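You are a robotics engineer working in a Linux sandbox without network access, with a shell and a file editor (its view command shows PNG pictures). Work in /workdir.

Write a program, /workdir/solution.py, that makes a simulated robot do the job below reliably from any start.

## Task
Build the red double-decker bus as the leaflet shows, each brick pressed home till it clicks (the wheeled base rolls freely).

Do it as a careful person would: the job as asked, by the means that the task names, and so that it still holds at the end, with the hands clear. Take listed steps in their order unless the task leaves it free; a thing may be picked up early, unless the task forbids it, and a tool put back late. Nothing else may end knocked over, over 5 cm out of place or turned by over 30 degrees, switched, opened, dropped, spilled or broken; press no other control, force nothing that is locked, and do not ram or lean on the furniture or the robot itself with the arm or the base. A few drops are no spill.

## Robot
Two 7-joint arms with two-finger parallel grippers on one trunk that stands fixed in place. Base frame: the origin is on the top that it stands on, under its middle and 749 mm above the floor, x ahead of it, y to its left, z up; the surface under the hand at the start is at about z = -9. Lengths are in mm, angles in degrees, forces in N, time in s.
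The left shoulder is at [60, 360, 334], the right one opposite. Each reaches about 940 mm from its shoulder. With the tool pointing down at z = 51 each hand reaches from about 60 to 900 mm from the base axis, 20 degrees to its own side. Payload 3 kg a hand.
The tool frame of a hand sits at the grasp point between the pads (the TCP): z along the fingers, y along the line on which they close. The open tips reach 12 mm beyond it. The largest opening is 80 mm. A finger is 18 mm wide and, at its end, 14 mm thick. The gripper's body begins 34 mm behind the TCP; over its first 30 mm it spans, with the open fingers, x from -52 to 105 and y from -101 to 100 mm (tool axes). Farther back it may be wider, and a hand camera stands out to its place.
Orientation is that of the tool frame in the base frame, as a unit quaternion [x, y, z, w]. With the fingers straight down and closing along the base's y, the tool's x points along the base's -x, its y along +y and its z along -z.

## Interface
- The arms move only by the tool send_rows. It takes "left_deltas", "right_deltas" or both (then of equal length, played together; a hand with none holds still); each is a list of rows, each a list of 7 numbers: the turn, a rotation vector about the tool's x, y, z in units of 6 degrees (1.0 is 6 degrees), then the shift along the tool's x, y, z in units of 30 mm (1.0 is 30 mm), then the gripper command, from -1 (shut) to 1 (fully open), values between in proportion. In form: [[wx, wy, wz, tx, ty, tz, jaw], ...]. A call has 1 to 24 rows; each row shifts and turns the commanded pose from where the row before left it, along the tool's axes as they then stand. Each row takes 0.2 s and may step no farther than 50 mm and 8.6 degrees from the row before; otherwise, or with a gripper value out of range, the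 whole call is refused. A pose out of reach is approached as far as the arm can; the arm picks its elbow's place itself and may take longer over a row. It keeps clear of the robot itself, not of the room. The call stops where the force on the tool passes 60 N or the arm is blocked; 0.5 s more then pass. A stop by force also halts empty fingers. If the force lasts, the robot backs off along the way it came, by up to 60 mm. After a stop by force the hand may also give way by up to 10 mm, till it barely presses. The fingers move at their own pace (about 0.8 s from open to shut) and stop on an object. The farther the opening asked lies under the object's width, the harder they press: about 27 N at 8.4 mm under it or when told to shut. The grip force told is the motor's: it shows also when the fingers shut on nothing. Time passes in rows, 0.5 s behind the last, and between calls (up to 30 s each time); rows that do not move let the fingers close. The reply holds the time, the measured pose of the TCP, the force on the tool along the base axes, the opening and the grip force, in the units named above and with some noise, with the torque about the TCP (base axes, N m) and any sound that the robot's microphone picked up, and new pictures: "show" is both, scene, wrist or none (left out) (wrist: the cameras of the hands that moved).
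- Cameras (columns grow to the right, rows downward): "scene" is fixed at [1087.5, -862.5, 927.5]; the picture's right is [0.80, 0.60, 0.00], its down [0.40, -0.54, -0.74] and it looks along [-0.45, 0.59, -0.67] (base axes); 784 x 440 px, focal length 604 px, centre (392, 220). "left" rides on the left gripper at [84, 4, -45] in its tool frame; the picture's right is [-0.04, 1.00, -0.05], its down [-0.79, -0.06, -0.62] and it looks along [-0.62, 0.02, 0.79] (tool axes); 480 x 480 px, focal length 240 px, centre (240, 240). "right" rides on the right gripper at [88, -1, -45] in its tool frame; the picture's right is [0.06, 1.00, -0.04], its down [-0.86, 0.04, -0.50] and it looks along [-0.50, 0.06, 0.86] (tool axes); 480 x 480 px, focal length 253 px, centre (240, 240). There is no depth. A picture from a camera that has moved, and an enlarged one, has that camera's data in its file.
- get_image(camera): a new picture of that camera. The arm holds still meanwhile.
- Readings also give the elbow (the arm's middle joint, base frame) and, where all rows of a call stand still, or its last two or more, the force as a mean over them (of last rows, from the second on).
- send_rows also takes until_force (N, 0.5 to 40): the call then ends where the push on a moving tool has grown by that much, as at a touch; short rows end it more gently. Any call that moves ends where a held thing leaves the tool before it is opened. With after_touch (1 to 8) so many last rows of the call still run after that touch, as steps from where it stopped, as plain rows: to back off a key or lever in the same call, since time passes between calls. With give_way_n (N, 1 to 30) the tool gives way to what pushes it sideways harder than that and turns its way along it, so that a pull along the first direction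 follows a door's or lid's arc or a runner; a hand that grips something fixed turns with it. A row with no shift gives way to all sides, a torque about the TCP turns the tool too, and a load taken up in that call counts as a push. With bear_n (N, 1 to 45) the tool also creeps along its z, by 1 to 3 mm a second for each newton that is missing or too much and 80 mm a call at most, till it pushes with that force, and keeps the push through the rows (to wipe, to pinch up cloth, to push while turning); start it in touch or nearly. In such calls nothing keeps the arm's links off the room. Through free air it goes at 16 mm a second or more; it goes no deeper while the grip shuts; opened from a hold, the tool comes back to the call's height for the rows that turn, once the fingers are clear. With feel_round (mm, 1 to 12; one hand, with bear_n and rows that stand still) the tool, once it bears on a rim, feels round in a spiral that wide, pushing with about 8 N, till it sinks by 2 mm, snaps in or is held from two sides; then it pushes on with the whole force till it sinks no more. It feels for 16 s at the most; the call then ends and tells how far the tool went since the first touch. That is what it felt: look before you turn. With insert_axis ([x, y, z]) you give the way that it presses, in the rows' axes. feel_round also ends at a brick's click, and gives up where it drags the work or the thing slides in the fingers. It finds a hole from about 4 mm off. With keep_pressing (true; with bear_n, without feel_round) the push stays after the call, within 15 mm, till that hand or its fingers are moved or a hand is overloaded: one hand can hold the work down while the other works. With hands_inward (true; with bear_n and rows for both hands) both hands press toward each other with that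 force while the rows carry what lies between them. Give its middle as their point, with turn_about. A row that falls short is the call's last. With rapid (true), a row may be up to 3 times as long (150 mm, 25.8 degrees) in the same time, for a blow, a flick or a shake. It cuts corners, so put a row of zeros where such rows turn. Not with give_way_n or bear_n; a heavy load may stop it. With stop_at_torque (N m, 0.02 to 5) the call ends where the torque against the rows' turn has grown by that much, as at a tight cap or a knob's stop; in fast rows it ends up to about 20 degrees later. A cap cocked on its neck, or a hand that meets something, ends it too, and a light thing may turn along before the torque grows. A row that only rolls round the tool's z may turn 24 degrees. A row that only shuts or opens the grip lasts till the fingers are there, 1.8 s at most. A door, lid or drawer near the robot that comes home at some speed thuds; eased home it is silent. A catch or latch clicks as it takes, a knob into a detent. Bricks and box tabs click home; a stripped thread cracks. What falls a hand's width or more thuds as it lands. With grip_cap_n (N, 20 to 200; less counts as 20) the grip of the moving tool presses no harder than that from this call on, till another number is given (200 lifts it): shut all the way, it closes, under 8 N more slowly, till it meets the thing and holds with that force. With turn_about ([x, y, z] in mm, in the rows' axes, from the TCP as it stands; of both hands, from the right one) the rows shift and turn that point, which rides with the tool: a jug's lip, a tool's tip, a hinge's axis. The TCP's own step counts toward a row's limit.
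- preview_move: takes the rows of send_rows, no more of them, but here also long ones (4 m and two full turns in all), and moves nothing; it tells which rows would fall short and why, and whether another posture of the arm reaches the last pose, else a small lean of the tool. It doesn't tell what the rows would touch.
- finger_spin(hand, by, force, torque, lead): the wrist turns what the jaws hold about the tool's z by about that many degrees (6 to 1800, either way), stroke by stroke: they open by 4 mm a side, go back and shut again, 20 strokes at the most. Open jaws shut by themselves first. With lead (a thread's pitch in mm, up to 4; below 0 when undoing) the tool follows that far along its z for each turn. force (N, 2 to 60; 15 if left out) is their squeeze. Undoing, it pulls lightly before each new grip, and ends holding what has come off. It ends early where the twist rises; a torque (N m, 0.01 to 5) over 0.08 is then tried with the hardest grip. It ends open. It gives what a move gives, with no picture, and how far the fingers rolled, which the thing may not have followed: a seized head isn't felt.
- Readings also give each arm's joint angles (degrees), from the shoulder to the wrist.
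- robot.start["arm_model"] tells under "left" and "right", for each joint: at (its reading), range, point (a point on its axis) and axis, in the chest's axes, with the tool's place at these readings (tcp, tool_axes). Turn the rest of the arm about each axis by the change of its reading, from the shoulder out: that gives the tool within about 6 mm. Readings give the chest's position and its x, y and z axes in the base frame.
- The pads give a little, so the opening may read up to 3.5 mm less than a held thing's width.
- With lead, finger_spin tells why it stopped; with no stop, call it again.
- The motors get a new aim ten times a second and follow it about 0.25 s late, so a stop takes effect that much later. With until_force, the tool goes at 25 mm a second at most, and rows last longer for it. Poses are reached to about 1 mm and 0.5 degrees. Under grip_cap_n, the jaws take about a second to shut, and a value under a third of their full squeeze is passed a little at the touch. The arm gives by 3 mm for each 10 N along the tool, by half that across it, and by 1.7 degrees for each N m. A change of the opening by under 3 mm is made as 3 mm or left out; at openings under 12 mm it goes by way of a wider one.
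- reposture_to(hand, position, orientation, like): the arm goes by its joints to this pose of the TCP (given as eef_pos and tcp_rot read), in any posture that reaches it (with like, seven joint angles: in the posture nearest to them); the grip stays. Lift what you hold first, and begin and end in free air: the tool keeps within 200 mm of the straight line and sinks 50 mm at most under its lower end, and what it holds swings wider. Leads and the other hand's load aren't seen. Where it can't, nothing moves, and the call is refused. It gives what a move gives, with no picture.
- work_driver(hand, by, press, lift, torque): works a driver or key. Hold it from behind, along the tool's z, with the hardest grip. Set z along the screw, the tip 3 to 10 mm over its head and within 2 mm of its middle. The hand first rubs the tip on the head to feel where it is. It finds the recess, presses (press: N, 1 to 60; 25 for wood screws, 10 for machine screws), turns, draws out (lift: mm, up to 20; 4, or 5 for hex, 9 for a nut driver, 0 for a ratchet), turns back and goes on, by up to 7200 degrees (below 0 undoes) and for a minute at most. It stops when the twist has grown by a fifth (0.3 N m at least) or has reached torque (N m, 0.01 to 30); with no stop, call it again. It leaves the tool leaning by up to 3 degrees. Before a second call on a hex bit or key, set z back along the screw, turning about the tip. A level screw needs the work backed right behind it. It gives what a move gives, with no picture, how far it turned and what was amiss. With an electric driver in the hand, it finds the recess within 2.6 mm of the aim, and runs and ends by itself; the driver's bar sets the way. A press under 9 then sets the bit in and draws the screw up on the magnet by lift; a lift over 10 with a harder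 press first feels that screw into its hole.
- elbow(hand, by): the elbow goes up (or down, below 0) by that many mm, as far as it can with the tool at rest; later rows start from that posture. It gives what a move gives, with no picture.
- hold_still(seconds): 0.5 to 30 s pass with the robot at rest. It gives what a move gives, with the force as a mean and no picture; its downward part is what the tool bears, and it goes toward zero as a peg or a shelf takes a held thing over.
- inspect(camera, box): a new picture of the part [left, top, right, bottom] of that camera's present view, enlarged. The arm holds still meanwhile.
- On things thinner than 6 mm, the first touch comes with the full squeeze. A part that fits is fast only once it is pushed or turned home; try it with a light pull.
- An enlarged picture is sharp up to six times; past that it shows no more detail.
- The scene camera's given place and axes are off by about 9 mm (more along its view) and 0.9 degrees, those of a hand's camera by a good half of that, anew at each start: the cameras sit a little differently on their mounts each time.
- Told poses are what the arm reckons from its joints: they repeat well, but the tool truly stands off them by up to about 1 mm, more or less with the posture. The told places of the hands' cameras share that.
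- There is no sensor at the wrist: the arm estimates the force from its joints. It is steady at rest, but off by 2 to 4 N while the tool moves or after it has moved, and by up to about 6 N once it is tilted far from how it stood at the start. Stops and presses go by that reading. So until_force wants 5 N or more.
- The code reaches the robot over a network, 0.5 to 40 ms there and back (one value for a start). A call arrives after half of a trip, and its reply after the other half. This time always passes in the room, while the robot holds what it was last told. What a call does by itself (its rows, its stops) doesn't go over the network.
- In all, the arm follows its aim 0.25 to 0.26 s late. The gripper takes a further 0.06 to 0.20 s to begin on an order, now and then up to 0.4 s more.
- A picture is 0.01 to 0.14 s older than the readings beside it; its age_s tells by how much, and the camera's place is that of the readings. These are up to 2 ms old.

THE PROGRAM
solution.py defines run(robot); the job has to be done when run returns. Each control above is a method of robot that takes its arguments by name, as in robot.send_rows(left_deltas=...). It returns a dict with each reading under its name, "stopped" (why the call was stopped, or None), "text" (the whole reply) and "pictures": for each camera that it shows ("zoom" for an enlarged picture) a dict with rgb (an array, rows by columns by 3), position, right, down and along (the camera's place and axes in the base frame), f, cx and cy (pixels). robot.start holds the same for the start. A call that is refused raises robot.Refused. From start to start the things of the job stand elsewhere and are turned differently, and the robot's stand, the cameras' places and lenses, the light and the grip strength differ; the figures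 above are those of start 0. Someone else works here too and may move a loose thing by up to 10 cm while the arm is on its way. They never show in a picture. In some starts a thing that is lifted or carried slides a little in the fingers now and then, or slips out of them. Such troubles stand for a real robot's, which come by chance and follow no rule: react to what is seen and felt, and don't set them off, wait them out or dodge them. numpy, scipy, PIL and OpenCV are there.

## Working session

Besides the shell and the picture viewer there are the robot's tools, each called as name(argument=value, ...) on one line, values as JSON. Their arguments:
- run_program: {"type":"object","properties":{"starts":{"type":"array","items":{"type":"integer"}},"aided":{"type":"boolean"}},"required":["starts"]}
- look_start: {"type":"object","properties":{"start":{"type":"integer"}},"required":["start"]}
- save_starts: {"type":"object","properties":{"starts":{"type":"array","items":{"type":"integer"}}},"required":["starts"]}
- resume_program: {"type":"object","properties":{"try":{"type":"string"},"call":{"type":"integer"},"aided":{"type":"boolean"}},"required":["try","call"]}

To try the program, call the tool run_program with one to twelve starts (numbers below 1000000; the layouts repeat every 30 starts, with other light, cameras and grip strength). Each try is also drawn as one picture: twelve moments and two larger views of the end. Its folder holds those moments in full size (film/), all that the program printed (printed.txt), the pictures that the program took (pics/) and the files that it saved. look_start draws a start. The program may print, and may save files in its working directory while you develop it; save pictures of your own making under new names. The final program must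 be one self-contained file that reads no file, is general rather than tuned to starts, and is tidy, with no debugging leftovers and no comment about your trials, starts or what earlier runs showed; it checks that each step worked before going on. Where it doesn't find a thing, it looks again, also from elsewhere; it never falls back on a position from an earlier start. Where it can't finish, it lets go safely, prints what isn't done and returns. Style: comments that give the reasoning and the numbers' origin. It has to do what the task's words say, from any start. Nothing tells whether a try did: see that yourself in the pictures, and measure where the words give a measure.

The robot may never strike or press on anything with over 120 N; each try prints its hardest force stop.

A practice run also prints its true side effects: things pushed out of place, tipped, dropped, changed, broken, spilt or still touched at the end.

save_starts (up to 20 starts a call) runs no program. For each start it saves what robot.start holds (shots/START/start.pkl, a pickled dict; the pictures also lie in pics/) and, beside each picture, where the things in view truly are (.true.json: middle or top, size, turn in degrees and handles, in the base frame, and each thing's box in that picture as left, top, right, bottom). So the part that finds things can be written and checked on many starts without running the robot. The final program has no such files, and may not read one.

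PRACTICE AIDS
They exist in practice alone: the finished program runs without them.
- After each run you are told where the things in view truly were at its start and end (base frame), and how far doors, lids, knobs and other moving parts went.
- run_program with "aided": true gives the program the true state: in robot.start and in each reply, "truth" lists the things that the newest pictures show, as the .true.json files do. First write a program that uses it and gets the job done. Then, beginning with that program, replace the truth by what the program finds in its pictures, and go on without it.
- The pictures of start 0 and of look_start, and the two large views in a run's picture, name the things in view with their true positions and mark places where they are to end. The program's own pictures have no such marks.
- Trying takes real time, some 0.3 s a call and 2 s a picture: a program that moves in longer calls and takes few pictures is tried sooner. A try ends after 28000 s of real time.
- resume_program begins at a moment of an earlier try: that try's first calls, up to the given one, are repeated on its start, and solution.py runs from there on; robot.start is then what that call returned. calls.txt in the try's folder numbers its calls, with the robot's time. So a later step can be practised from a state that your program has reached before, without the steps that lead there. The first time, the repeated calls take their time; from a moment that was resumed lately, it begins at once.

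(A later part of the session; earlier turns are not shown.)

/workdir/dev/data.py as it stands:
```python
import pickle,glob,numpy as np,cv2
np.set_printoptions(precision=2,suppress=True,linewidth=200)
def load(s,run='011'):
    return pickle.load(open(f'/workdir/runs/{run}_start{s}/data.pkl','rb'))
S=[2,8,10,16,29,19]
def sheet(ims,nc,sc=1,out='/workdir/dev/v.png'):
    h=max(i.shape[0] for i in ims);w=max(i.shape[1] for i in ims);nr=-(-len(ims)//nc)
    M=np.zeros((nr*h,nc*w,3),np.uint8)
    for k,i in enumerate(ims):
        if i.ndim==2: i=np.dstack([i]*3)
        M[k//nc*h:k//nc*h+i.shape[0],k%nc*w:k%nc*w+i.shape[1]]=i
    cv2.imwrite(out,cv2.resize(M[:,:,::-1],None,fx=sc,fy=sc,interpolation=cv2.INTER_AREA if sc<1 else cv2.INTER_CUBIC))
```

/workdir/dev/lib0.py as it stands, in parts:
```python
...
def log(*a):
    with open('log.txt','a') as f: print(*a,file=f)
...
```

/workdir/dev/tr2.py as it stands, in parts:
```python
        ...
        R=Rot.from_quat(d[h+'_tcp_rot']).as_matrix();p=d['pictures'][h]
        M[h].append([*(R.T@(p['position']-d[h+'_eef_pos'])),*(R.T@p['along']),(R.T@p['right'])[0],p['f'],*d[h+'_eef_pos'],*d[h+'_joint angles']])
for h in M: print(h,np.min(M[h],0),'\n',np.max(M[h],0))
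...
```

View /workdir/dev/v.png

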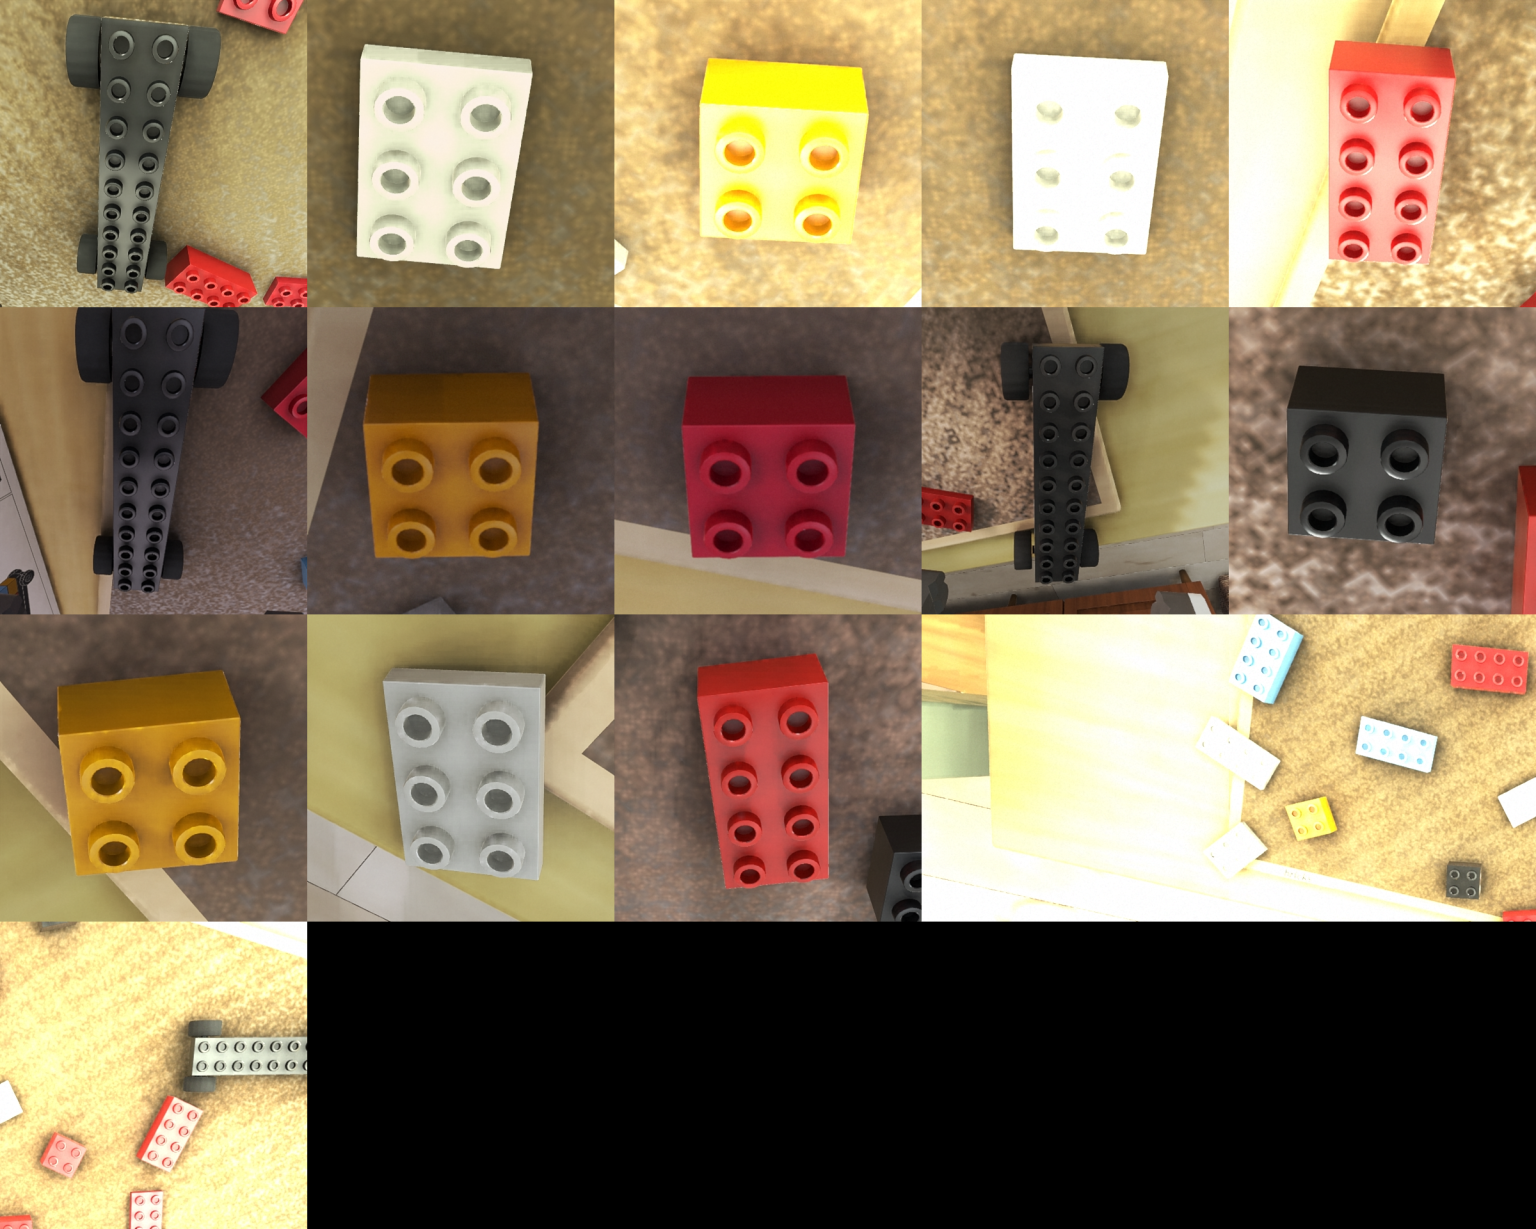

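```bash
mkdir -p /workdir/dev/src; cd /workdir/dev; cat > src/a_head.py <<'E'
"""Builds the double-decker bus of the leaflet from the loose bricks on the mat."""
from dataclasses import dataclass
from functools import lru_cache
from itertools import product
from typing import NamedTuple

import cv2
import numpy as np
from scipy.optimize import least_squares
from scipy.spatial.transform import Rotation

# ---------------------------------------------------------------- the parts
PITCH = 16.0
PLAY = 0.2
WIDTH = 2 * PITCH - PLAY
BRICK, PLATE, DECK = 19.2, 6.4, 32.0
STUD_HEIGHT, STUD_RADIUS, HOLE_RADIUS = 4.2, 4.7, 3.0
DECK_THICKNESS = 9.6


class Kind(NamedTuple):
    colour: str
    studs: int      # along its length; every part is two studs wide
    height: float   # without the studs

    @property
    def length(self):
        return self.studs * PITCH - PLAY

    def __str__(self):
        noun = {BRICK: "brick", PLATE: "plate", DECK: "base"}[self.height]
        return f"{self.colour} 2x{self.studs} {noun}"


BASE = Kind("black", 10, DECK)
RED2, BLACK2, YELLOW2 = (Kind(colour, 2, BRICK) for colour in ("red", "black", "yellow"))
RED4, BLUE4 = (Kind(colour, 4, BRICK) for colour in ("red", "blue"))
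WHITE3, WHITE4, RED5 = Kind("white", 3, PLATE), Kind("white", 4, PLATE), Kind("red", 5, PLATE)

# Steps 2 to 7 of the leaflet, each a layer read from the rear of the bus to its front.
LEAFLET = (
    (RED4, RED4, YELLOW2),
    (BLACK2, BLUE4, BLUE4),
    (WHITE3, WHITE4, WHITE3),
    (RED4, RED4, BLACK2),
    (BLUE4, RED2, BLUE4),
    (RED5, RED5),
)


class Block(NamedTuple):
    """A part within a shape: x is its middle along the shape, z its underside.

    A shape is a tuple of blocks: a single one for a loose part, more for the bus."""
    kind: Kind
    x: float = 0.0
    z: float = 0.0

    @property
    def top(self):
        return self.z + self.kind.height

    def body(self):
        bottom = self.top - DECK_THICKNESS if self.kind == BASE else self.z
        half = self.kind.length / 2
        return (np.array([self.x - half, -WIDTH / 2, bottom]),
                np.array([self.x + half, WIDTH / 2, self.top]))

    def stud_feet(self):
        along = (np.arange(self.kind.studs) - (self.kind.studs - 1) / 2) * PITCH + self.x
        return np.array([[x, y, self.top] for x in along for y in (-PITCH / 2, PITCH / 2)])


# ---------------------------------------------------------------- geometry
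# A pose is a 4x4 matrix. A twist is a shift (mm) followed by a rotation vector (degrees).
UP = np.array([0.0, 0.0, 1.0])


def turn(*vector):
    return Rotation.from_rotvec(vector, degrees=True).as_matrix()


def turn_vector(matrix):
    return Rotation.from_matrix(matrix).as_rotvec(degrees=True)


def frame(position=(0, 0, 0), axes=np.eye(3)):
    pose = np.eye(4)
    pose[:3, :3], pose[:3, 3] = axes, position
    return pose


def inverse(pose):
    return frame(-pose[:3, :3].T @ pose[:3, 3], pose[:3, :3].T)


def place(pose, points):
    return np.asarray(points, float) @ pose[:3, :3].T + pose[:3, 3]


def twisted(pose, twist):
    """The pose after a twist given in its own axes."""
    return pose @ frame(twist[:3], turn(*twist[3:]))


def twist_between(first, second):
    step = inverse(first) @ second
    return np.r_[step[:3, 3], turn_vector(step[:3, :3])]


def unit(vectors):
    return vectors / (np.linalg.norm(vectors, axis=-1, keepdims=True) + 1e-12)


def heading(vector):
    return np.degrees(np.arctan2(vector[1], vector[0]))


def wrap(angle, period=360.0):
    return (angle + period / 2) % period - period / 2


def tilt_of(pose):
    return np.degrees(np.arccos(np.clip(pose[2, 2], -1, 1)))


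class Box(NamedTuple):
    pose: np.ndarray
    low: np.ndarray
    high: np.ndarray

    def corners(self):
        return place(self.pose, list(product(*zip(self.low, self.high))))

    def grown(self, margin):
        return Box(self.pose, np.subtract(self.low, margin), np.add(self.high, margin))

    def hides(self, points, eye):
        """For each point: does its line of sight to the eye pass through this box?"""
        back = inverse(self.pose)
        start = place(back, points)
        way = place(back, eye) - start + 1e-9
        first, second = (self.low - start) / way, (self.high - start) / way
        enter = np.minimum(first, second).max(axis=1)
        leave = np.maximum(first, second).min(axis=1)
        return (enter < leave) & (leave > 0) & (enter < 1)

E
cat > src/b_fit.py <<'E'

# ---------------------------------------------------------------- fitting shapes to pictures
BODY_EDGE, STUD_RIM, HOLE_RIM = range(3)


class Edges(NamedTuple):
    """Points along the edges of a shape, in its own frame."""
    points: np.ndarray
    along: np.ndarray     # the edge's direction
    outward: np.ndarray   # the way in which the edge moves when the thing looks fatter
    sort: np.ndarray      # BODY_EDGE, STUD_RIM or HOLE_RIM
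    block: np.ndarray     # index of the block that it belongs to

    def only(self, chosen):
        return Edges(*(column[chosen] for column in self))


@lru_cache(maxsize=None)
def edges_of(shape):
    """Samples about every millimetre of the bodies' edges and of the rims of the hollow studs."""
    rows = []
    angles = (np.arange(24) + 0.5) * 2 * np.pi / 24
    spokes = np.c_[np.cos(angles), np.sin(angles), np.zeros(24)]
    for index, block in enumerate(shape):
        low, high = block.body()
        for axis, signs in product(range(3), product((-1, 1), repeat=2)):
            outward = np.insert(np.array(signs, float), axis, 0)
            for value in np.arange(low[axis] + 1, high[axis] - 0.7):
                point = np.where(outward > 0, high, low)
                point[axis] = value
                rows.append((point, np.eye(3)[axis], outward, BODY_EDGE, index))
        for foot, spoke in product(block.stud_feet(), spokes):
            for sort, radius in ((STUD_RIM, STUD_RADIUS), (HOLE_RIM, HOLE_RADIUS)):
                rows.append((foot + STUD_HEIGHT * UP + radius * spoke,
                             (-spoke[1], spoke[0], 0), spoke, sort, index))
    return Edges(*map(np.array, zip(*rows)))


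class View:
    """A picture with its camera's pose (x right, y down, z along) and the boxes in its way."""

    def __init__(self, rgb, camera, f, centre, blockers=()):
        self.rgb, self.camera, self.f = rgb, camera, f
        self.centre = np.asarray(centre, float)
        self.blockers = list(blockers)
        self.size = np.array(rgb.shape[1::-1])
        self._fields = {}

    @property
    def eye(self):
        return self.camera[:3, 3]

    def project(self, points):
        """Array indices (column, row); pixel middles lie at half-integer picture coordinates."""
        local = (points - self.eye) @ self.camera[:3, :3]
        return local[..., :2] / np.maximum(local[..., 2:], 1.0) * self.f + self.centre - 0.5

    def shows(self, pixels, margin=0.0):
        return np.all((pixels >= margin) & (pixels <= self.size - 1 - margin), axis=-1)

    def scale_at(self, point):
        """Pixels for each millimetre."""
        return self.f / max(30.0, (point - self.eye) @ self.camera[:3, 2])

    def cropped(self, points, margin):
        """The part of the picture within margin mm of the points, or None if that lies outside."""
        pixels = self.project(points)
        reach = margin * self.scale_at(points.mean(axis=0))
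        low = np.clip(pixels.min(axis=0) - reach, 0, self.size).astype(int)
        high = np.clip(pixels.max(axis=0) + reach, 0, self.size).astype(int)
        if min(high - low) < 16:
            return None
        return View(self.rgb[low[1]:high[1], low[0]:high[0]], self.camera, self.f,
                    self.centre - low, self.blockers)

    def field(self, blur):
        blur = max(0.8, round(blur, 1))
        if blur not in self._fields:
            self._fields[blur] = edge_field(self.rgb, blur)
        return self._fields[blur]


def edge_field(rgb, blur):
    """Cosine and sine of twice the direction of the colour gradient, fading where it is faint.

    Doubling the angle makes an edge count alike whichever side is brighter, and lets
    the mat's random weave average to nothing. The logarithm gives black parts the same
    contrast as bright ones."""
    image = cv2.GaussianBlur(np.log(rgb.astype(np.float32) + 25), (0, 0), blur)
    across, down = (cv2.Scharr(image, -1, dx, 1 - dx, scale=blur / 32) for dx in (1, 0))
    xx, yy, xy = (cv2.transform(a * b, np.ones((1, 3), np.float32))
                  for a, b in ((across, across), (down, down), (across, down)))
    power = xx + yy
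    norm = 0.7 * power + 0.5 * cv2.GaussianBlur(power, (0, 0), 1.5 * blur) + 0.015 ** 2
    return np.dstack([(xx - yy) / norm, 2 * xy / norm])


def sample(image, pixels):
    """The image at a two-dimensional array of (column, row) places."""
    pixels = pixels.astype(np.float32)
    return cv2.remap(image, pixels[..., 0], pixels[..., 1], cv2.INTER_LINEAR)


def visible_edges(view, shape, pose):
    edges = edges_of(shape)
    edges = edges.only(view.shows(view.project(place(pose, edges.points)), 3))
    own = [Box(pose, *block.body()).grown(-0.05) for block in shape]
    for box in own + view.blockers:
        edges = edges.only(~box.hides(place(pose, edges.points), view.eye))
    # A stud hides a point if the line of sight comes within its radius while at its height.
    feet = np.vstack([block.stud_feet() for block in shape[-6:]])
    start = edges.points[:, None] - feet
    way = unit(place(inverse(pose), view.eye) - edges.points)[:, None] + 1e-9
    levels = np.stack([-start[..., 2], STUD_HEIGHT - 0.05 - start[..., 2]]) / way[..., 2]
    enter, leave = np.maximum(levels.min(axis=0), 0), levels.max(axis=0)
    nearest = -(start[..., :2] * way[..., :2]).sum(axis=-1) / (way[..., :2] ** 2).sum(axis=-1)
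    passing = start[..., :2] + np.clip(nearest, enter, leave)[..., None] * way[..., :2]
    hidden = (enter < leave) & (np.linalg.norm(passing, axis=-1) < STUD_RADIUS + 0.2)
    return edges.only(~hidden.any(axis=1))


def drawn(view, edges, pose):
    """Where the edges fall in the picture, and their normals there."""
    pixels = view.project(place(pose, edges.points))
    tangent = unit(view.project(place(pose, edges.points + 0.01 * edges.along)) - pixels)
    return pixels, tangent[:, ::-1] * [1, -1]


def doubled(normals):
    return np.stack([normals[..., 0] ** 2 - normals[..., 1] ** 2,
                     2 * normals[..., 0] * normals[..., 1]], axis=-1)


def crown_of(shape):
    """The middle of a shape's top. Turning about it disturbs its picture least."""
    return frame([0, 0, max(block.top for block in shape)])


def agreement(view, shape, pose):
    """The visible edges, and for each how well the picture shows it (about 0: not, 1: clearly)."""
    edges = visible_edges(view, shape, pose)
    if not len(edges.points):
        return edges, np.zeros(0)
    pixels, normals = drawn(view, edges, pose)
    field = view.field(0.2 * view.scale_at((pose @ crown_of(shape))[:3, 3]))
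    return edges, (sample(field, pixels[None])[0] * doubled(normals)).sum(axis=1)


def search(views, shape, pose, spread, rng, crowd=500):
    """The pose within about spread (a twist) whose edges best match the views, by annealing."""
    crown = crown_of(shape)
    origin = pose @ crown
    spread = np.asarray(spread, float)
    best = np.zeros((1, 6))
    coarse = np.clip(spread[:3].max() / 3, 0.4, 1.3)
    finest = np.minimum(spread, [0.15] * 3 + [0.4] * 3)
    for stage, share in enumerate(np.linspace(0, 1, 9)):
        if stage % 3 == 0:
            now = twisted(origin, best[0]) @ inverse(crown)
            seen = [visible_edges(view, shape, now) for view in views]
            seen = [edges.only(rng.permutation(len(edges.points))[:220]) for edges in seen]
        step = spread ** (1 - share) * finest ** share
        count = crowd * (3 if stage == 0 else 1)
        twists = np.vstack([best, best[rng.integers(len(best), size=count)]
                            + rng.normal(size=(count, 6)) * step])
        axes = origin[:3, :3] @ Rotation.from_rotvec(twists[:, 3:], degrees=True).as_matrix()
        marks = np.zeros(len(twists))
        for view, edges in zip(views, seen):
            if not len(edges.points):
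                continue
            to_camera = (view.camera[:3, :3].T @ axes).astype(np.float32)
            shift = place(inverse(view.camera) @ origin, twists[:, :3]).astype(np.float32)
            local = to_camera @ (edges.points - crown[:3, 3]).T.astype(np.float32) + shift[..., None]
            along = to_camera @ edges.along.T.astype(np.float32)
            u, v = local[:, 0] / local[:, 2], local[:, 1] / local[:, 2]
            du, dv = along[:, 0] - u * along[:, 2], along[:, 1] - v * along[:, 2]
            blur = coarse * (0.2 / coarse) ** (stage // 3 / 2) * view.scale_at(origin[:3, 3])
            found = sample(view.field(blur), np.dstack([u, v]) * view.f + view.centre - 0.5)
            marks += ((found[..., 0] * (dv * dv - du * du) - found[..., 1] * 2 * du * dv)
                      / (du * du + dv * dv + 1e-9)).sum(axis=1)
        best = twists[np.argsort(-marks)[:max(4, 40 - 6 * stage)]]
    return twisted(origin, best[0]) @ inverse(crown)


def edge_offsets(image, pixels, normals, reach):
    """For each point: how far along its normal (pixels) the picture's edge lies, and its weight."""
    steps = np.arange(-np.ceil(reach) - 1, np.ceil(reach) + 1.1, 0.5)
    line = pixels[:, None] + normals[:, None] * steps[:, None]
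    aside = (normals[:, ::-1] * [1, -1])[:, None]
    profile = sum(sample(image, line + k * aside) for k in (-1.2, 0, 1.2)) / 3
    slope = np.linalg.norm(profile[:, 2:] - profile[:, :-2], axis=-1)
    before, middle, after = slope[:, :-2], slope[:, 1:-1], slope[:, 2:]
    steps = steps[2:-2]
    merit = np.sqrt(middle) * (middle > before) * (middle >= after) * np.exp(-(steps / reach) ** 2)
    peak = merit.argmax(axis=1)
    rows = np.arange(len(peak))
    before, middle, after = before[rows, peak], middle[rows, peak], after[rows, peak]
    fraction = np.clip((after - before) / (2 * middle - before - after + 1e-6), -1, 1) / 4
    # Slopes of a few grey levels for each pixel are grain.
    return steps[peak] + fraction, (merit[rows, peak] > 0) * middle ** 2 / (middle ** 2 + 5.0 ** 2)


def refine(views, shape, pose, expected, doubt):
    """Least-squares fit of the edges, drawn towards the expected pose within doubt (a twist).

    Glare and blur make things look fatter or thinner; that is fitted along with the pose
    for each sort of edge, so that it isn't taken for a change of distance. Returns the
    pose and the covariance of its twist about the crown."""
    crown = crown_of(shape)
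    prior = np.r_[1 / np.asarray(doubt, float) ** 2, [1 / 0.04 ** 2] * 3]
    fatter = np.zeros(3)
    images = [cv2.GaussianBlur(view.rgb.astype(np.float32), (0, 0),
                               np.clip(0.15 * view.scale_at(pose[:3, 3]), 0.6, 1.2)) for view in views]
    for stage, reach in enumerate((0.9, 0.7, 0.6, 0.5, 0.4, 0.4, 0.4)):
        if stage % 4 == 0:
            seen = [visible_edges(view, shape, pose) for view in views]
        normal = np.diag(prior)
        pull = prior * np.r_[twist_between(pose @ crown, expected @ crown), -fatter]
        for view, image, edges in zip(views, images, seen):
            if not len(edges.points):
                continue
            scale = view.scale_at(place(pose, edges.points.mean(axis=0)))
            pixels, normals = drawn(view, edges, pose)
            offsets, weights = edge_offsets(image, pixels, normals, max(1.5, reach * scale))
            arm = edges.points - crown[:3, 3]
            moves = [*np.eye(3), *(np.cross(np.radians(axis), arm) for axis in np.eye(3)),
                     *(edges.outward * (edges.sort == sort)[:, None] for sort in range(3))]
            effect = np.stack([((view.project(place(pose, edges.points + 0.01 * move)) - pixels)
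                                * normals).sum(axis=1) / 0.01 for move in moves], axis=1)
            miss = offsets - effect[:, 6:] @ fatter
            tolerance = max(0.4, 0.25 * reach * scale)
            # Neighbouring points err together, so each counts as if good to 2 pixels only.
            weights = weights / (1 + (miss / tolerance) ** 2) / 2.0 ** 2
            normal += effect.T @ (effect * weights[:, None])
            pull += effect.T @ (miss * weights)
        covariance = np.linalg.inv(normal)
        change = covariance @ pull
        pose = twisted(pose @ crown, change[:6]) @ inverse(crown)
        fatter += change[6:]
    return pose, covariance[:6, :6]

E
cat > dv.py <<'E'
import glob,time
from data import *
for _f in sorted(glob.glob('/workdir/dev/src/*.py')): exec(compile(open(_f).read(),_f,'exec'))
def mkview(p,bl=()):
    A=np.c_[p['right'],p['down'],p['along']];A=Rotation.from_matrix(A).as_matrix()
    return View(p['rgb'],frame(p['position'],A),p['f'],(p['cx'],p['cy']),bl)
def kind_of(t):
    n=t['name']
    if 'base' in n: return BASE
    c=n.replace('light ','').split()[0]
    return Kind(c,int(round(t['size'][0]/16)),PLATE if 'plate' in n else BRICK)
def pose_of(t): return frame([*t['centre'][:2],t['centre'][2]-t['size'][2]/2],turn(0,0,t['yaw']))
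def overlay(view,items,sc=1,gam=1):
    im=cv2.resize(view.rgb,None,fx=sc,fy=sc,interpolation=cv2.INTER_CUBIC)
    if gam!=1: im=(255*(im/255)**gam).astype(np.uint8)
    for shape,pose in items:
        e=visible_edges(view,shape,pose)
        px=np.round((view.project(place(pose,e.points))+.5)*sc-.5).astype(int)
        px=px[(px[:,0]<im.shape[1])&(px[:,1]<im.shape[0])]
        im[px[:,1],px[:,0]]=(0,255,0)
    return im
rng=np.random.default_rng(0)
E
cat > t1.py <<'E'
from dv import *
out=[];ims=[]
for s in S:
    for d in load(s)['D']:
        if d['tag'] not in('cal','near'): continue
        v=mkview(d['pic']);t=d['t'];sh=(Block(kind_of(t)),);p0=pose_of(t)
        t0=time.time()
        ti=1 if t['tilt']<2 else 10
        p=search([v],sh,p0,[5,5,2,ti,ti,2],rng);t1=time.time()
        p2,C=refine([v],sh,p,p0,[20]*6);t2=time.time()
        e,a=agreement(v,sh,p2)
        out.append((s,d,p2,C))
        if s in(8,29) or a.mean()<.5: print(s,d['tag'],d['hand'][0],sh[0].kind,twist_between(p0,p2),np.sqrt(np.diag(C)).max().round(2),np.array([a[e.sort==k].mean() for k in range(3)]),round(t1-t0,2),round(t2-t1,2))
        if d['tag']=='near' and s in(8,2): ims.append(overlay(v,[(sh,p2)]))
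pickle.dump(out,open('fits.pkl','wb'))
sheet(ims[:6],3)
E
python3 t1.py
```

```text
2 near l black 2x10 base [-2.47  4.95 -6.2   6.56 -2.81 -0.2 ] 0.55 [0.4  0.46 0.54] 0.06 0.02
8 cal l red 2x4 brick [-1.83  3.43  2.82 -0.02  0.41 -1.06] 0.23 [0.92 0.79 0.9 ] 0.05 0.01
8 cal l red 2x4 brick [ 2.92  3.21  2.7   0.37  0.16 -1.04] 0.32 [0.88 0.7  0.91] 0.05 0.01
8 cal l red 2x4 brick [ 2.94 -2.25  3.39  0.37 -0.44 -1.02] 0.22 [0.88 0.84 0.92] 0.05 0.01
8 cal l red 2x4 brick [ 2.85  4.66  3.35  0.68 -0.08 -0.97] 0.21 [0.85 0.69 0.93] 0.05 0.02
8 near l black 2x10 base [ 0.79  3.54  4.31  0.2   0.37 -0.36] 0.36 [0.78 0.62 0.82] 0.05 0.02
8 near l white 2x3 plate [ 0.11 -3.66  4.32 -0.07 -0.54 -0.35] 0.22 [1.02 0.63 0.96] 0.06 0.01
8 cal r red 2x4 brick [-0.13 -4.17 -5.83  0.64 -0.03 -0.18] 0.27 [0.88 0.67 0.88] 0.05 0.01
8 cal r red 2x4 brick [ 2.9  -0.08 -6.09  0.18  0.64 -0.2 ] 0.38 [0.84 0.78 0.79] 0.05 0.01
8 cal r red 2x4 brick [-0.02  3.64 -5.26 -0.24 -0.06 -0.21] 0.25 [0.78 0.8  0.85] 0.05 0.01
8 cal r red 2x4 brick [ 1.81  1.37 -7.18  0.26  0.57 -0.02] 0.28 [0.84 0.72 0.87] 0.05 0.01
8 near r yellow 2x2 brick [ 3.7   2.47 -5.59 -0.57  0.09 -0.13] 0.26 [0.93 0.79 0.88] 0.06 0.01
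8 near r white 2x3 plate [ 3.97  2.88 -4.19 -0.39  0.83  0.53] 0.36 [0.87 0.06 0.52] 0.06 0.01
8 near r red 2x4 brick [ 3.87  2.41 -5.78 -0.07  0.4  -0.12] 0.25 [0.89 0.73 0.89] 0.05 0.01
29 cal l blue 2x4 brick [ 3.27 -6.67  2.28  0.12 -0.23 -0.33] 0.2 [0.92 0.77 0.97] 0.05 0.01
29 cal l blue 2x4 brick [-5.52 -1.79  2.   -0.08 -0.17 -0.24] 0.32 [0.94 0.86 0.98] 0.04 0.01
29 cal l blue 2x4 brick [-1.16  6.95  2.39 -0.07  0.01 -0.27] 0.19 [0.96 0.88 0.98] 0.05 0.01
29 cal l blue 2x4 brick [-4.03 -1.21  5.26 -0.24 -0.19 -0.16] 0.22 [0.93 0.88 0.97] 0.05 0.01
29 near l black 2x10 base [ 7.27 -0.51  2.21  0.11  0.03 -0.95] 0.38 [0.82 0.59 0.85] 0.04 0.02
29 cal r blue 2x4 brick [-0.16  0.21  3.25 -0.5  -0.37  0.11] 0.23 [0.99 0.74 0.95] 0.05 0.01
29 cal r blue 2x4 brick [ 0.64 -0.64  2.73  0.38 -0.34  0.14] 0.35 [0.93 0.72 0.94] 0.05 0.01
29 cal r blue 2x4 brick [ 1.43 -0.22  2.87  0.24  0.38  0.1 ] 0.22 [0.97 0.72 0.96] 0.05 0.02
29 cal r blue 2x4 brick [ 1.56 -0.43  3.26  0.16 -0.28 -0.05] 0.28 [0.99 0.85 0.96] 0.05 0.01
29 near r yellow 2x2 brick [ 0.43  1.37  2.86 -0.08  0.48  0.6 ] 0.25 [0.97 0.83 0.97] 0.06 0.01
29 near r red 2x2 brick [ 0.5  -0.52  2.72  0.3  -0.48  0.36] 0.25 [0.97 0.84 0.96] 0.05 0.01
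```

```bash
cd /workdir/dev; cat > t2.py <<'E'
from dv import *
F=pickle.load(open('fits.pkl','rb'))
def geo(sel,name):
  N=np.eye(10)*1e-3;g=np.zeros(10)
  for s,d,pose,C in F:
    k=kind_of(d['t'])
    if not sel(s,d,k): continue
    v=mkview(d['pic']);sh=(Block(k),)
    pose,_=refine([v],sh,pose,pose,[20]*6)
    e,a=agreement(v,sh,pose)
    if a.mean()<.6: continue
    sc=v.scale_at(pose[:3,3]);px,n=drawn(v,e,pose)
    off,w=edge_offsets(cv2.GaussianBlur(v.rgb.astype(np.float32),(0,0),.8),px,n,max(1.5,.4*sc))
    w=w/(1+(off/1.5)**2)
    B=(e.sort==0)[:,None]
    moves=[*np.eye(3),*(np.cross(np.radians(a),e.points) for a in np.eye(3)),
      e.outward*B*[1,0,0],e.outward*B*[0,1,0],B*(e.outward[:,2:]<0)*[0,0,-1],~B*[0,0,1]*(e.sort==1)[:,None],[0,0,1]*(e.sort==2)[:,None],e.outward*(e.sort==1)[:,None],e.outward*(e.sort==2)[:,None],~B*e.points*[0,1/8,0]]
    J=[((v.project(place(pose,e.points+.01*m))-px)*n).sum(1)/.01 for m in moves]
    u=(px+.5-v.centre)
    J+=[(u*n).sum(1)*.01,(u*n).sum(1)*(u**2).sum(1)/v.f**2*.01]
    J=np.stack(J,1);H=J.T@(J*w[:,None]);b=J.T@(off*w)
    K=H[6:,:6]@np.linalg.inv(H[:6,:6]);N+=H[6:,6:]-K@H[:6,6:];g+=b[6:]-K@b[:6]
  print(name,np.linalg.solve(N,g),np.linalg.solve(N[:8,:8],g[:8]))
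print('len wid bottom studh(outer,inner) R r ypitch f% k1%')
geo(lambda s,d,k:k.height==BRICK and k.studs==4,'b4')
geo(lambda s,d,k:k.height==BRICK and k.studs==2,'b2')
geo(lambda s,d,k:k.height==PLATE,'pl')
geo(lambda s,d,k:k==BASE,'ba')
for s0 in S:
  for h in('left','right'): geo(lambda s,d,k:s==s0 and d['hand']==h and k!=BASE,f'{s0}{h[0]}')
d=[d for s,d,p,C in F if s==10 and 'base' in d['t']['name']][0];p=[p for s,dd,p,C in F if dd is d][0]
ims=[overlay(mkview(d['pic']),[((Block(BASE),),p)],2,.6)[:600]]
s,d,p,C=F[0]
ims.append(overlay(mkview(d['pic']),[((Block(kind_of(d['t'])),),p)],2)[200:800])
sheet(ims,2,.8)
E
python3 t2.py
```

```text
len wid bottom studh(outer,inner) R r ypitch f% k1%
b4 [-0.11 -0.12 -0.08 -0.09 -0.08 -0.08 -0.07 -0.   -0.39 -0.66] [-0.12 -0.12 -0.15 -0.09 -0.08 -0.08 -0.07 -0.  ]
b2 [-0.12  0.01  0.23  0.03  0.01 -0.07 -0.06  0.04 -2.11 -2.33] [-0.12 -0.    0.13  0.05  0.03 -0.07 -0.06  0.04]
pl [-0.11 -0.1  -0.33 -0.01 -0.02 -0.06 -0.08 -0.01  0.25 -1.98] [-0.11 -0.08 -0.31 -0.01 -0.02 -0.07 -0.08 -0.  ]
ba [-0.15 -0.07  1.03  0.03  0.05 -0.09 -0.11  0.01 -0.26  0.04] [-0.16 -0.08  0.78  0.01  0.03 -0.09 -0.11 -0.  ]
2l [-0.11 -0.1  -0.03 -0.05 -0.04 -0.07 -0.09  0.   -0.68 -1.19] [-0.12 -0.1  -0.07 -0.04 -0.03 -0.07 -0.09  0.01]
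2r [-0.1  -0.1  -0.34 -0.06 -0.05 -0.08 -0.07  0.   -0.34 -0.58] [-0.1  -0.1  -0.36 -0.06 -0.05 -0.08 -0.07  0.  ]
8l [-0.15 -0.13 -0.24 -0.09 -0.14 -0.08 -0.07 -0.01  0.82  1.23] [-0.14 -0.13 -0.19 -0.1  -0.15 -0.08 -0.07 -0.01]
8r [-0.13 -0.14 -0.39 -0.03 -0.05 -0.05 -0.1  -0.01  0.23  0.55] [-0.13 -0.14 -0.37 -0.03 -0.05 -0.05 -0.1  -0.01]
10l [-0.13 -0.13 -0.13 -0.11 -0.06 -0.09 -0.05 -0.    0.32  0.56] [-0.13 -0.13 -0.12 -0.11 -0.06 -0.09 -0.05 -0.  ]
10r [-0.13 -0.13 -0.3  -0.04 -0.06 -0.08 -0.06 -0.   -0.46 -0.44] [-0.13 -0.13 -0.32 -0.03 -0.05 -0.08 -0.06 -0.  ]
16l [-0.13 -0.13 -0.25 -0.03 -0.05 -0.08 -0.06 -0.    0.77  0.25] [-0.13 -0.13 -0.23 -0.04 -0.07 -0.08 -0.06 -0.  ]
16r [-0.1  -0.09 -0.18 -0.04 -0.03 -0.07 -0.07 -0.   -0.29 -0.8 ] [-0.1  -0.09 -0.26 -0.05 -0.04 -0.07 -0.07 -0.  ]
29l [-0.12 -0.13 -0.13 -0.09 -0.06 -0.09 -0.06 -0.   -0.4  -0.56] [-0.13 -0.13 -0.21 -0.1  -0.07 -0.09 -0.06 -0.  ]
29r [-0.1  -0.06 -0.29 -0.08 -0.06 -0.08 -0.08  0.01 -1.1  -1.56] [-0.11 -0.06 -0.38 -0.08 -0.06 -0.08 -0.08  0.01]
19l [-0.16 -0.15 -0.07 -0.15 -0.15 -0.08 -0.07 -0.01 -0.58  0.46] [-0.16 -0.15 -0.09 -0.14 -0.14 -0.08 -0.07 -0.01]
19r [-0.14 -0.12 -0.2  -0.1  -0.1  -0.06 -0.07 -0.   -0.34  1.05] [-0.13 -0.12 -0.2  -0.09 -0.1  -0.06 -0.07 -0.  ]
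```

View /workdir/dev/v.png

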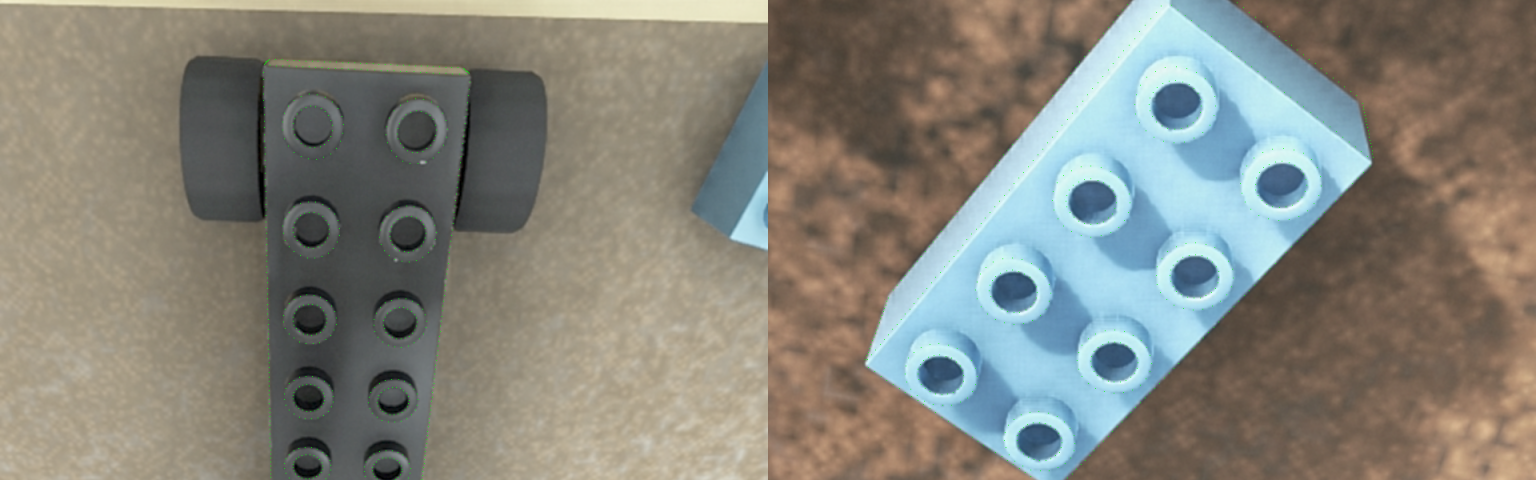

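```bash
cd /workdir/dev; sed -i 's/^PLAY = 0.2/PLAY = 0.4/; s/= 4.2, 4.7, 3.0/= 4.15, 4.62, 2.93/; s/^DECK_THICKNESS = 9.6/DECK_THICKNESS = 12.6/; s/if self.kind == BASE else self.z$/if self.kind == BASE else self.z + PLAY \/ 2/' src/a_head.py; python3 t1.py >/dev/null; python3 t2.py | head -5
cat > t3.py <<'E'
from dv import *
F=pickle.load(open('fits.pkl','rb'))
CAL={}
for s in S:
  for h in('left','right'):
    O=[(mkview(d['pic']).camera,p@crown_of((Block(kind_of(d['t'])),)),C,d) for ss,d,p,C in F if ss==s and d['hand']==h]
    cal=[o for o in O if o[3]['tag']=='cal']
    def res(x,raw=False):
        X=twisted(np.eye(4),x[:6]);P=twisted(cal[0][1],x[6:]);r=[]
        for cam,p,C,d in cal:
            tw=twist_between(P,cam@X@inverse(cam)@p)
            r.append(tw if raw else np.linalg.solve(np.linalg.cholesky(C+np.diag([.3]*3+[.08]*3)**2),tw))
        return np.array(r) if raw else np.r_[np.ravel(r),x[:6]/[5,5,5,.5,.5,.5]]
    x=least_squares(res,np.zeros(12)).x;X=twisted(np.eye(4),x[:6]);CAL[s,h]=X
    print(s,h,x[:6],'maxres',abs(res(x,1)).max(0))
    if s in(8,10):
      for cam,p,C,d in O[3:]:
        print('      ',d['t']['name'][:12],twist_between(pose_of(d['t'])@crown_of((Block(kind_of(d['t'])),)),cam@X@inverse(cam)@p))
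pickle.dump(CAL,open('cal.pkl','wb'))
E
python3 t3.py
```

```text
len wid bottom studh(outer,inner) R r ypitch f% k1%
b4 [-0.02 -0.03  0.13 -0.06 -0.04 -0.01 -0.   -0.   -0.44 -0.65] [-0.03 -0.03  0.06 -0.06 -0.04 -0.01 -0.   -0.  ]
b2 [-0.03  0.09  0.41  0.08  0.06 -0.   -0.    0.05 -1.8  -1.75] [-0.04  0.09  0.32  0.09  0.07 -0.   -0.    0.05]
pl [-0.02 -0.01 -0.14  0.01  0.02  0.   -0.02 -0.01  0.32 -1.95] [-0.02  0.   -0.13  0.01  0.02  0.   -0.02 -0.  ]
ba [-0.06 -0.   -1.72  0.04  0.07 -0.03 -0.06  0.01 -0.3  -0.07] [-0.08 -0.02 -2.06  0.03  0.06 -0.03 -0.06 -0.  ]
2 left [  2.38  -0.91 -13.48  -0.07   0.22  -0.01] maxres [0.11 0.06 0.3  0.07 0.04 0.01]
2 right [-1.68  0.32 -3.34  0.42  0.53  0.56] maxres [0.09 0.15 0.21 0.1  0.05 0.03]
8 left [ 2.82 -1.05  3.53  0.25  0.37 -0.41] maxres [0.25 0.13 0.29 0.12 0.06 0.02]
       red two-by-f [ 0.62  0.72 -0.3   0.18 -0.07 -0.51]
       black wheele [ 0.57 -0.15  0.4   0.15  0.09  0.2 ]
       white two-by [ 0.1  -0.03  0.85 -0.02 -0.07  0.19]
8 right [-2.41 -1.67 -6.34 -0.62  0.12  0.2 ] maxres [0.03 0.07 0.33 0.1  0.14 0.05]
       red two-by-f [-0.1  -0.18 -0.19  0.21  0.08 -0.25]
       yellow two-b [-0.24  0.29  0.13 -0.29 -0.37 -0.2 ]
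       white two-by [ 0.12  0.54  1.5  -0.14  0.23  0.43]
       red two-by-f [ 0.13  0.02 -0.21  0.13  0.05 -0.24]
10 left [ 1.83  0.42 -0.83  0.35  0.21  0.19] maxres [0.14 0.2  0.26 0.06 0.06 0.03]
       light blue t [ 0.04 -0.83 -0.32 -0.12 -0.09  0.04]
       black wheele [ 0.51  0.13 -0.07  0.06 -0.18  0.39]
       black two-by [ 0.45 -1.07 -0.57 -0.15  0.01  0.24]
10 right [ 2.18 -4.23  8.37  0.47  0.27  0.09] maxres [0.12 0.18 0.2  0.04 0.06 0.02]
       light blue t [ 0.61  0.44  0.19  0.05 -0.07 -0.06]
       yellow two-b [-0.33 -0.46  0.17 -0.06 -0.21 -0.54]
       white two-by [ -0.27   0.9    0.57 -28.21   1.86   0.41]
       red two-by-t [-0.9   0.24 -0.07 -0.01  0.25 -0.43]
16 left [ 1.45  2.86 -3.63 -0.08 -0.14  0.14] maxres [0.13 0.18 0.47 0.02 0.08 0.06]
16 right [ 1.68  5.12  8.19 -0.31  0.11  0.03] maxres [0.07 0.1  0.41 0.03 0.08 0.03]
29 left [-1.86  3.68  6.57 -0.09  0.26 -0.09] maxres [0.18 0.25 0.2  0.06 0.06 0.07]
29 right [ 1.78 -0.43  3.04  0.28 -0.31  0.03] maxres [0.04 0.16 0.22 0.09 0.06 0.05]
19 left [ 4.59 -2.07 -2.64 -0.84  0.05 -0.1 ] maxres [0.24 0.12 0.15 0.05 0.07 0.02]
19 right [ 0.24 -3.68  8.45 -0.42  0.01  0.14] maxres [0.12 0.16 0.24 0.1  0.08 0.04]
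```

```bash
cd /workdir/dev; cat >> dv.py <<'E'
def calview(s,d,CAL=pickle.load(open('/workdir/dev/cal.pkl','rb'))):
    v=mkview(d['pic']);v.camera=v.camera@CAL[s,d['hand']];return v
def matz(D): return np.median([t['foot_top_z'][0] for d in D for t in d['truth'] or []])
def mosaic(s,D):
    w=[d for d in D if d['tag']=='wide'][1];v=calview(s,w)
    big=cv2.resize(v.rgb,None,fx=4,fy=4,interpolation=cv2.INTER_CUBIC)
    for k,d in enumerate([d for d in D if d['tag']=='tile']): big[k//4*480:k//4*480+480,k%4*480:k%4*480+480]=d['pic']['rgb']
    return View(big,v.camera,d['pic']['f'],(960,960))
E
cat > t4.py <<'E'
from dv import *
for s,off,c in ((19,(960,480),[(1077,582),(1412,563),(1084,812),(1406,814)]),(29,(480,480),[(516,647),(829,606),(564,910),(870,817)]),(2,(0,0),[(2,155),(366,105),(59,431),(407,338)])):
    D=load(s)['D'];v=calview(s,[d for d in D if d['tag']=='leaf'][0]);z=matz(D)-9
    c=479-(np.array(c)-off)
    def res(x):
        P=frame([x[0],x[1],z+2],turn(0,0,x[2])@turn(0,-x[3],0))
        return (v.project(place(P,[[0,-x[4]/2,x[5]],[0,x[4]/2,x[5]],[0,-x[4]/2,0],[0,x[4]/2,0]]))-c).ravel()
    r=least_squares(res,[300,0,0,30,330,250]);print(s,r.x,abs(r.fun).max())
ims=[]
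for s in S:
    D=load(s)['D'];z=matz(D)
    X,Y=np.mgrid[150:900:2,-750:600:2];P=np.dstack([X,Y,X*0+z])
    v=[calview(s,d) for d in D if d['tag']=='wide']
    a,b=[sample(q.rgb,q.project(P)) for q in v]
    ims.append(np.where((Y>0)[...,None],a,b))
sheet(ims,2)
E
python3 t4.py
```

```text
19 [302.19   7.09  -2.99  30.45 419.82 308.38] 1.800496190535
29 [ 324.79 -259.97   18.35   31.36  421.88  310.24] 5.049717430133001
2 [311.95  17.88   8.94  29.58 423.85 300.64] 0.3726489956270598
```

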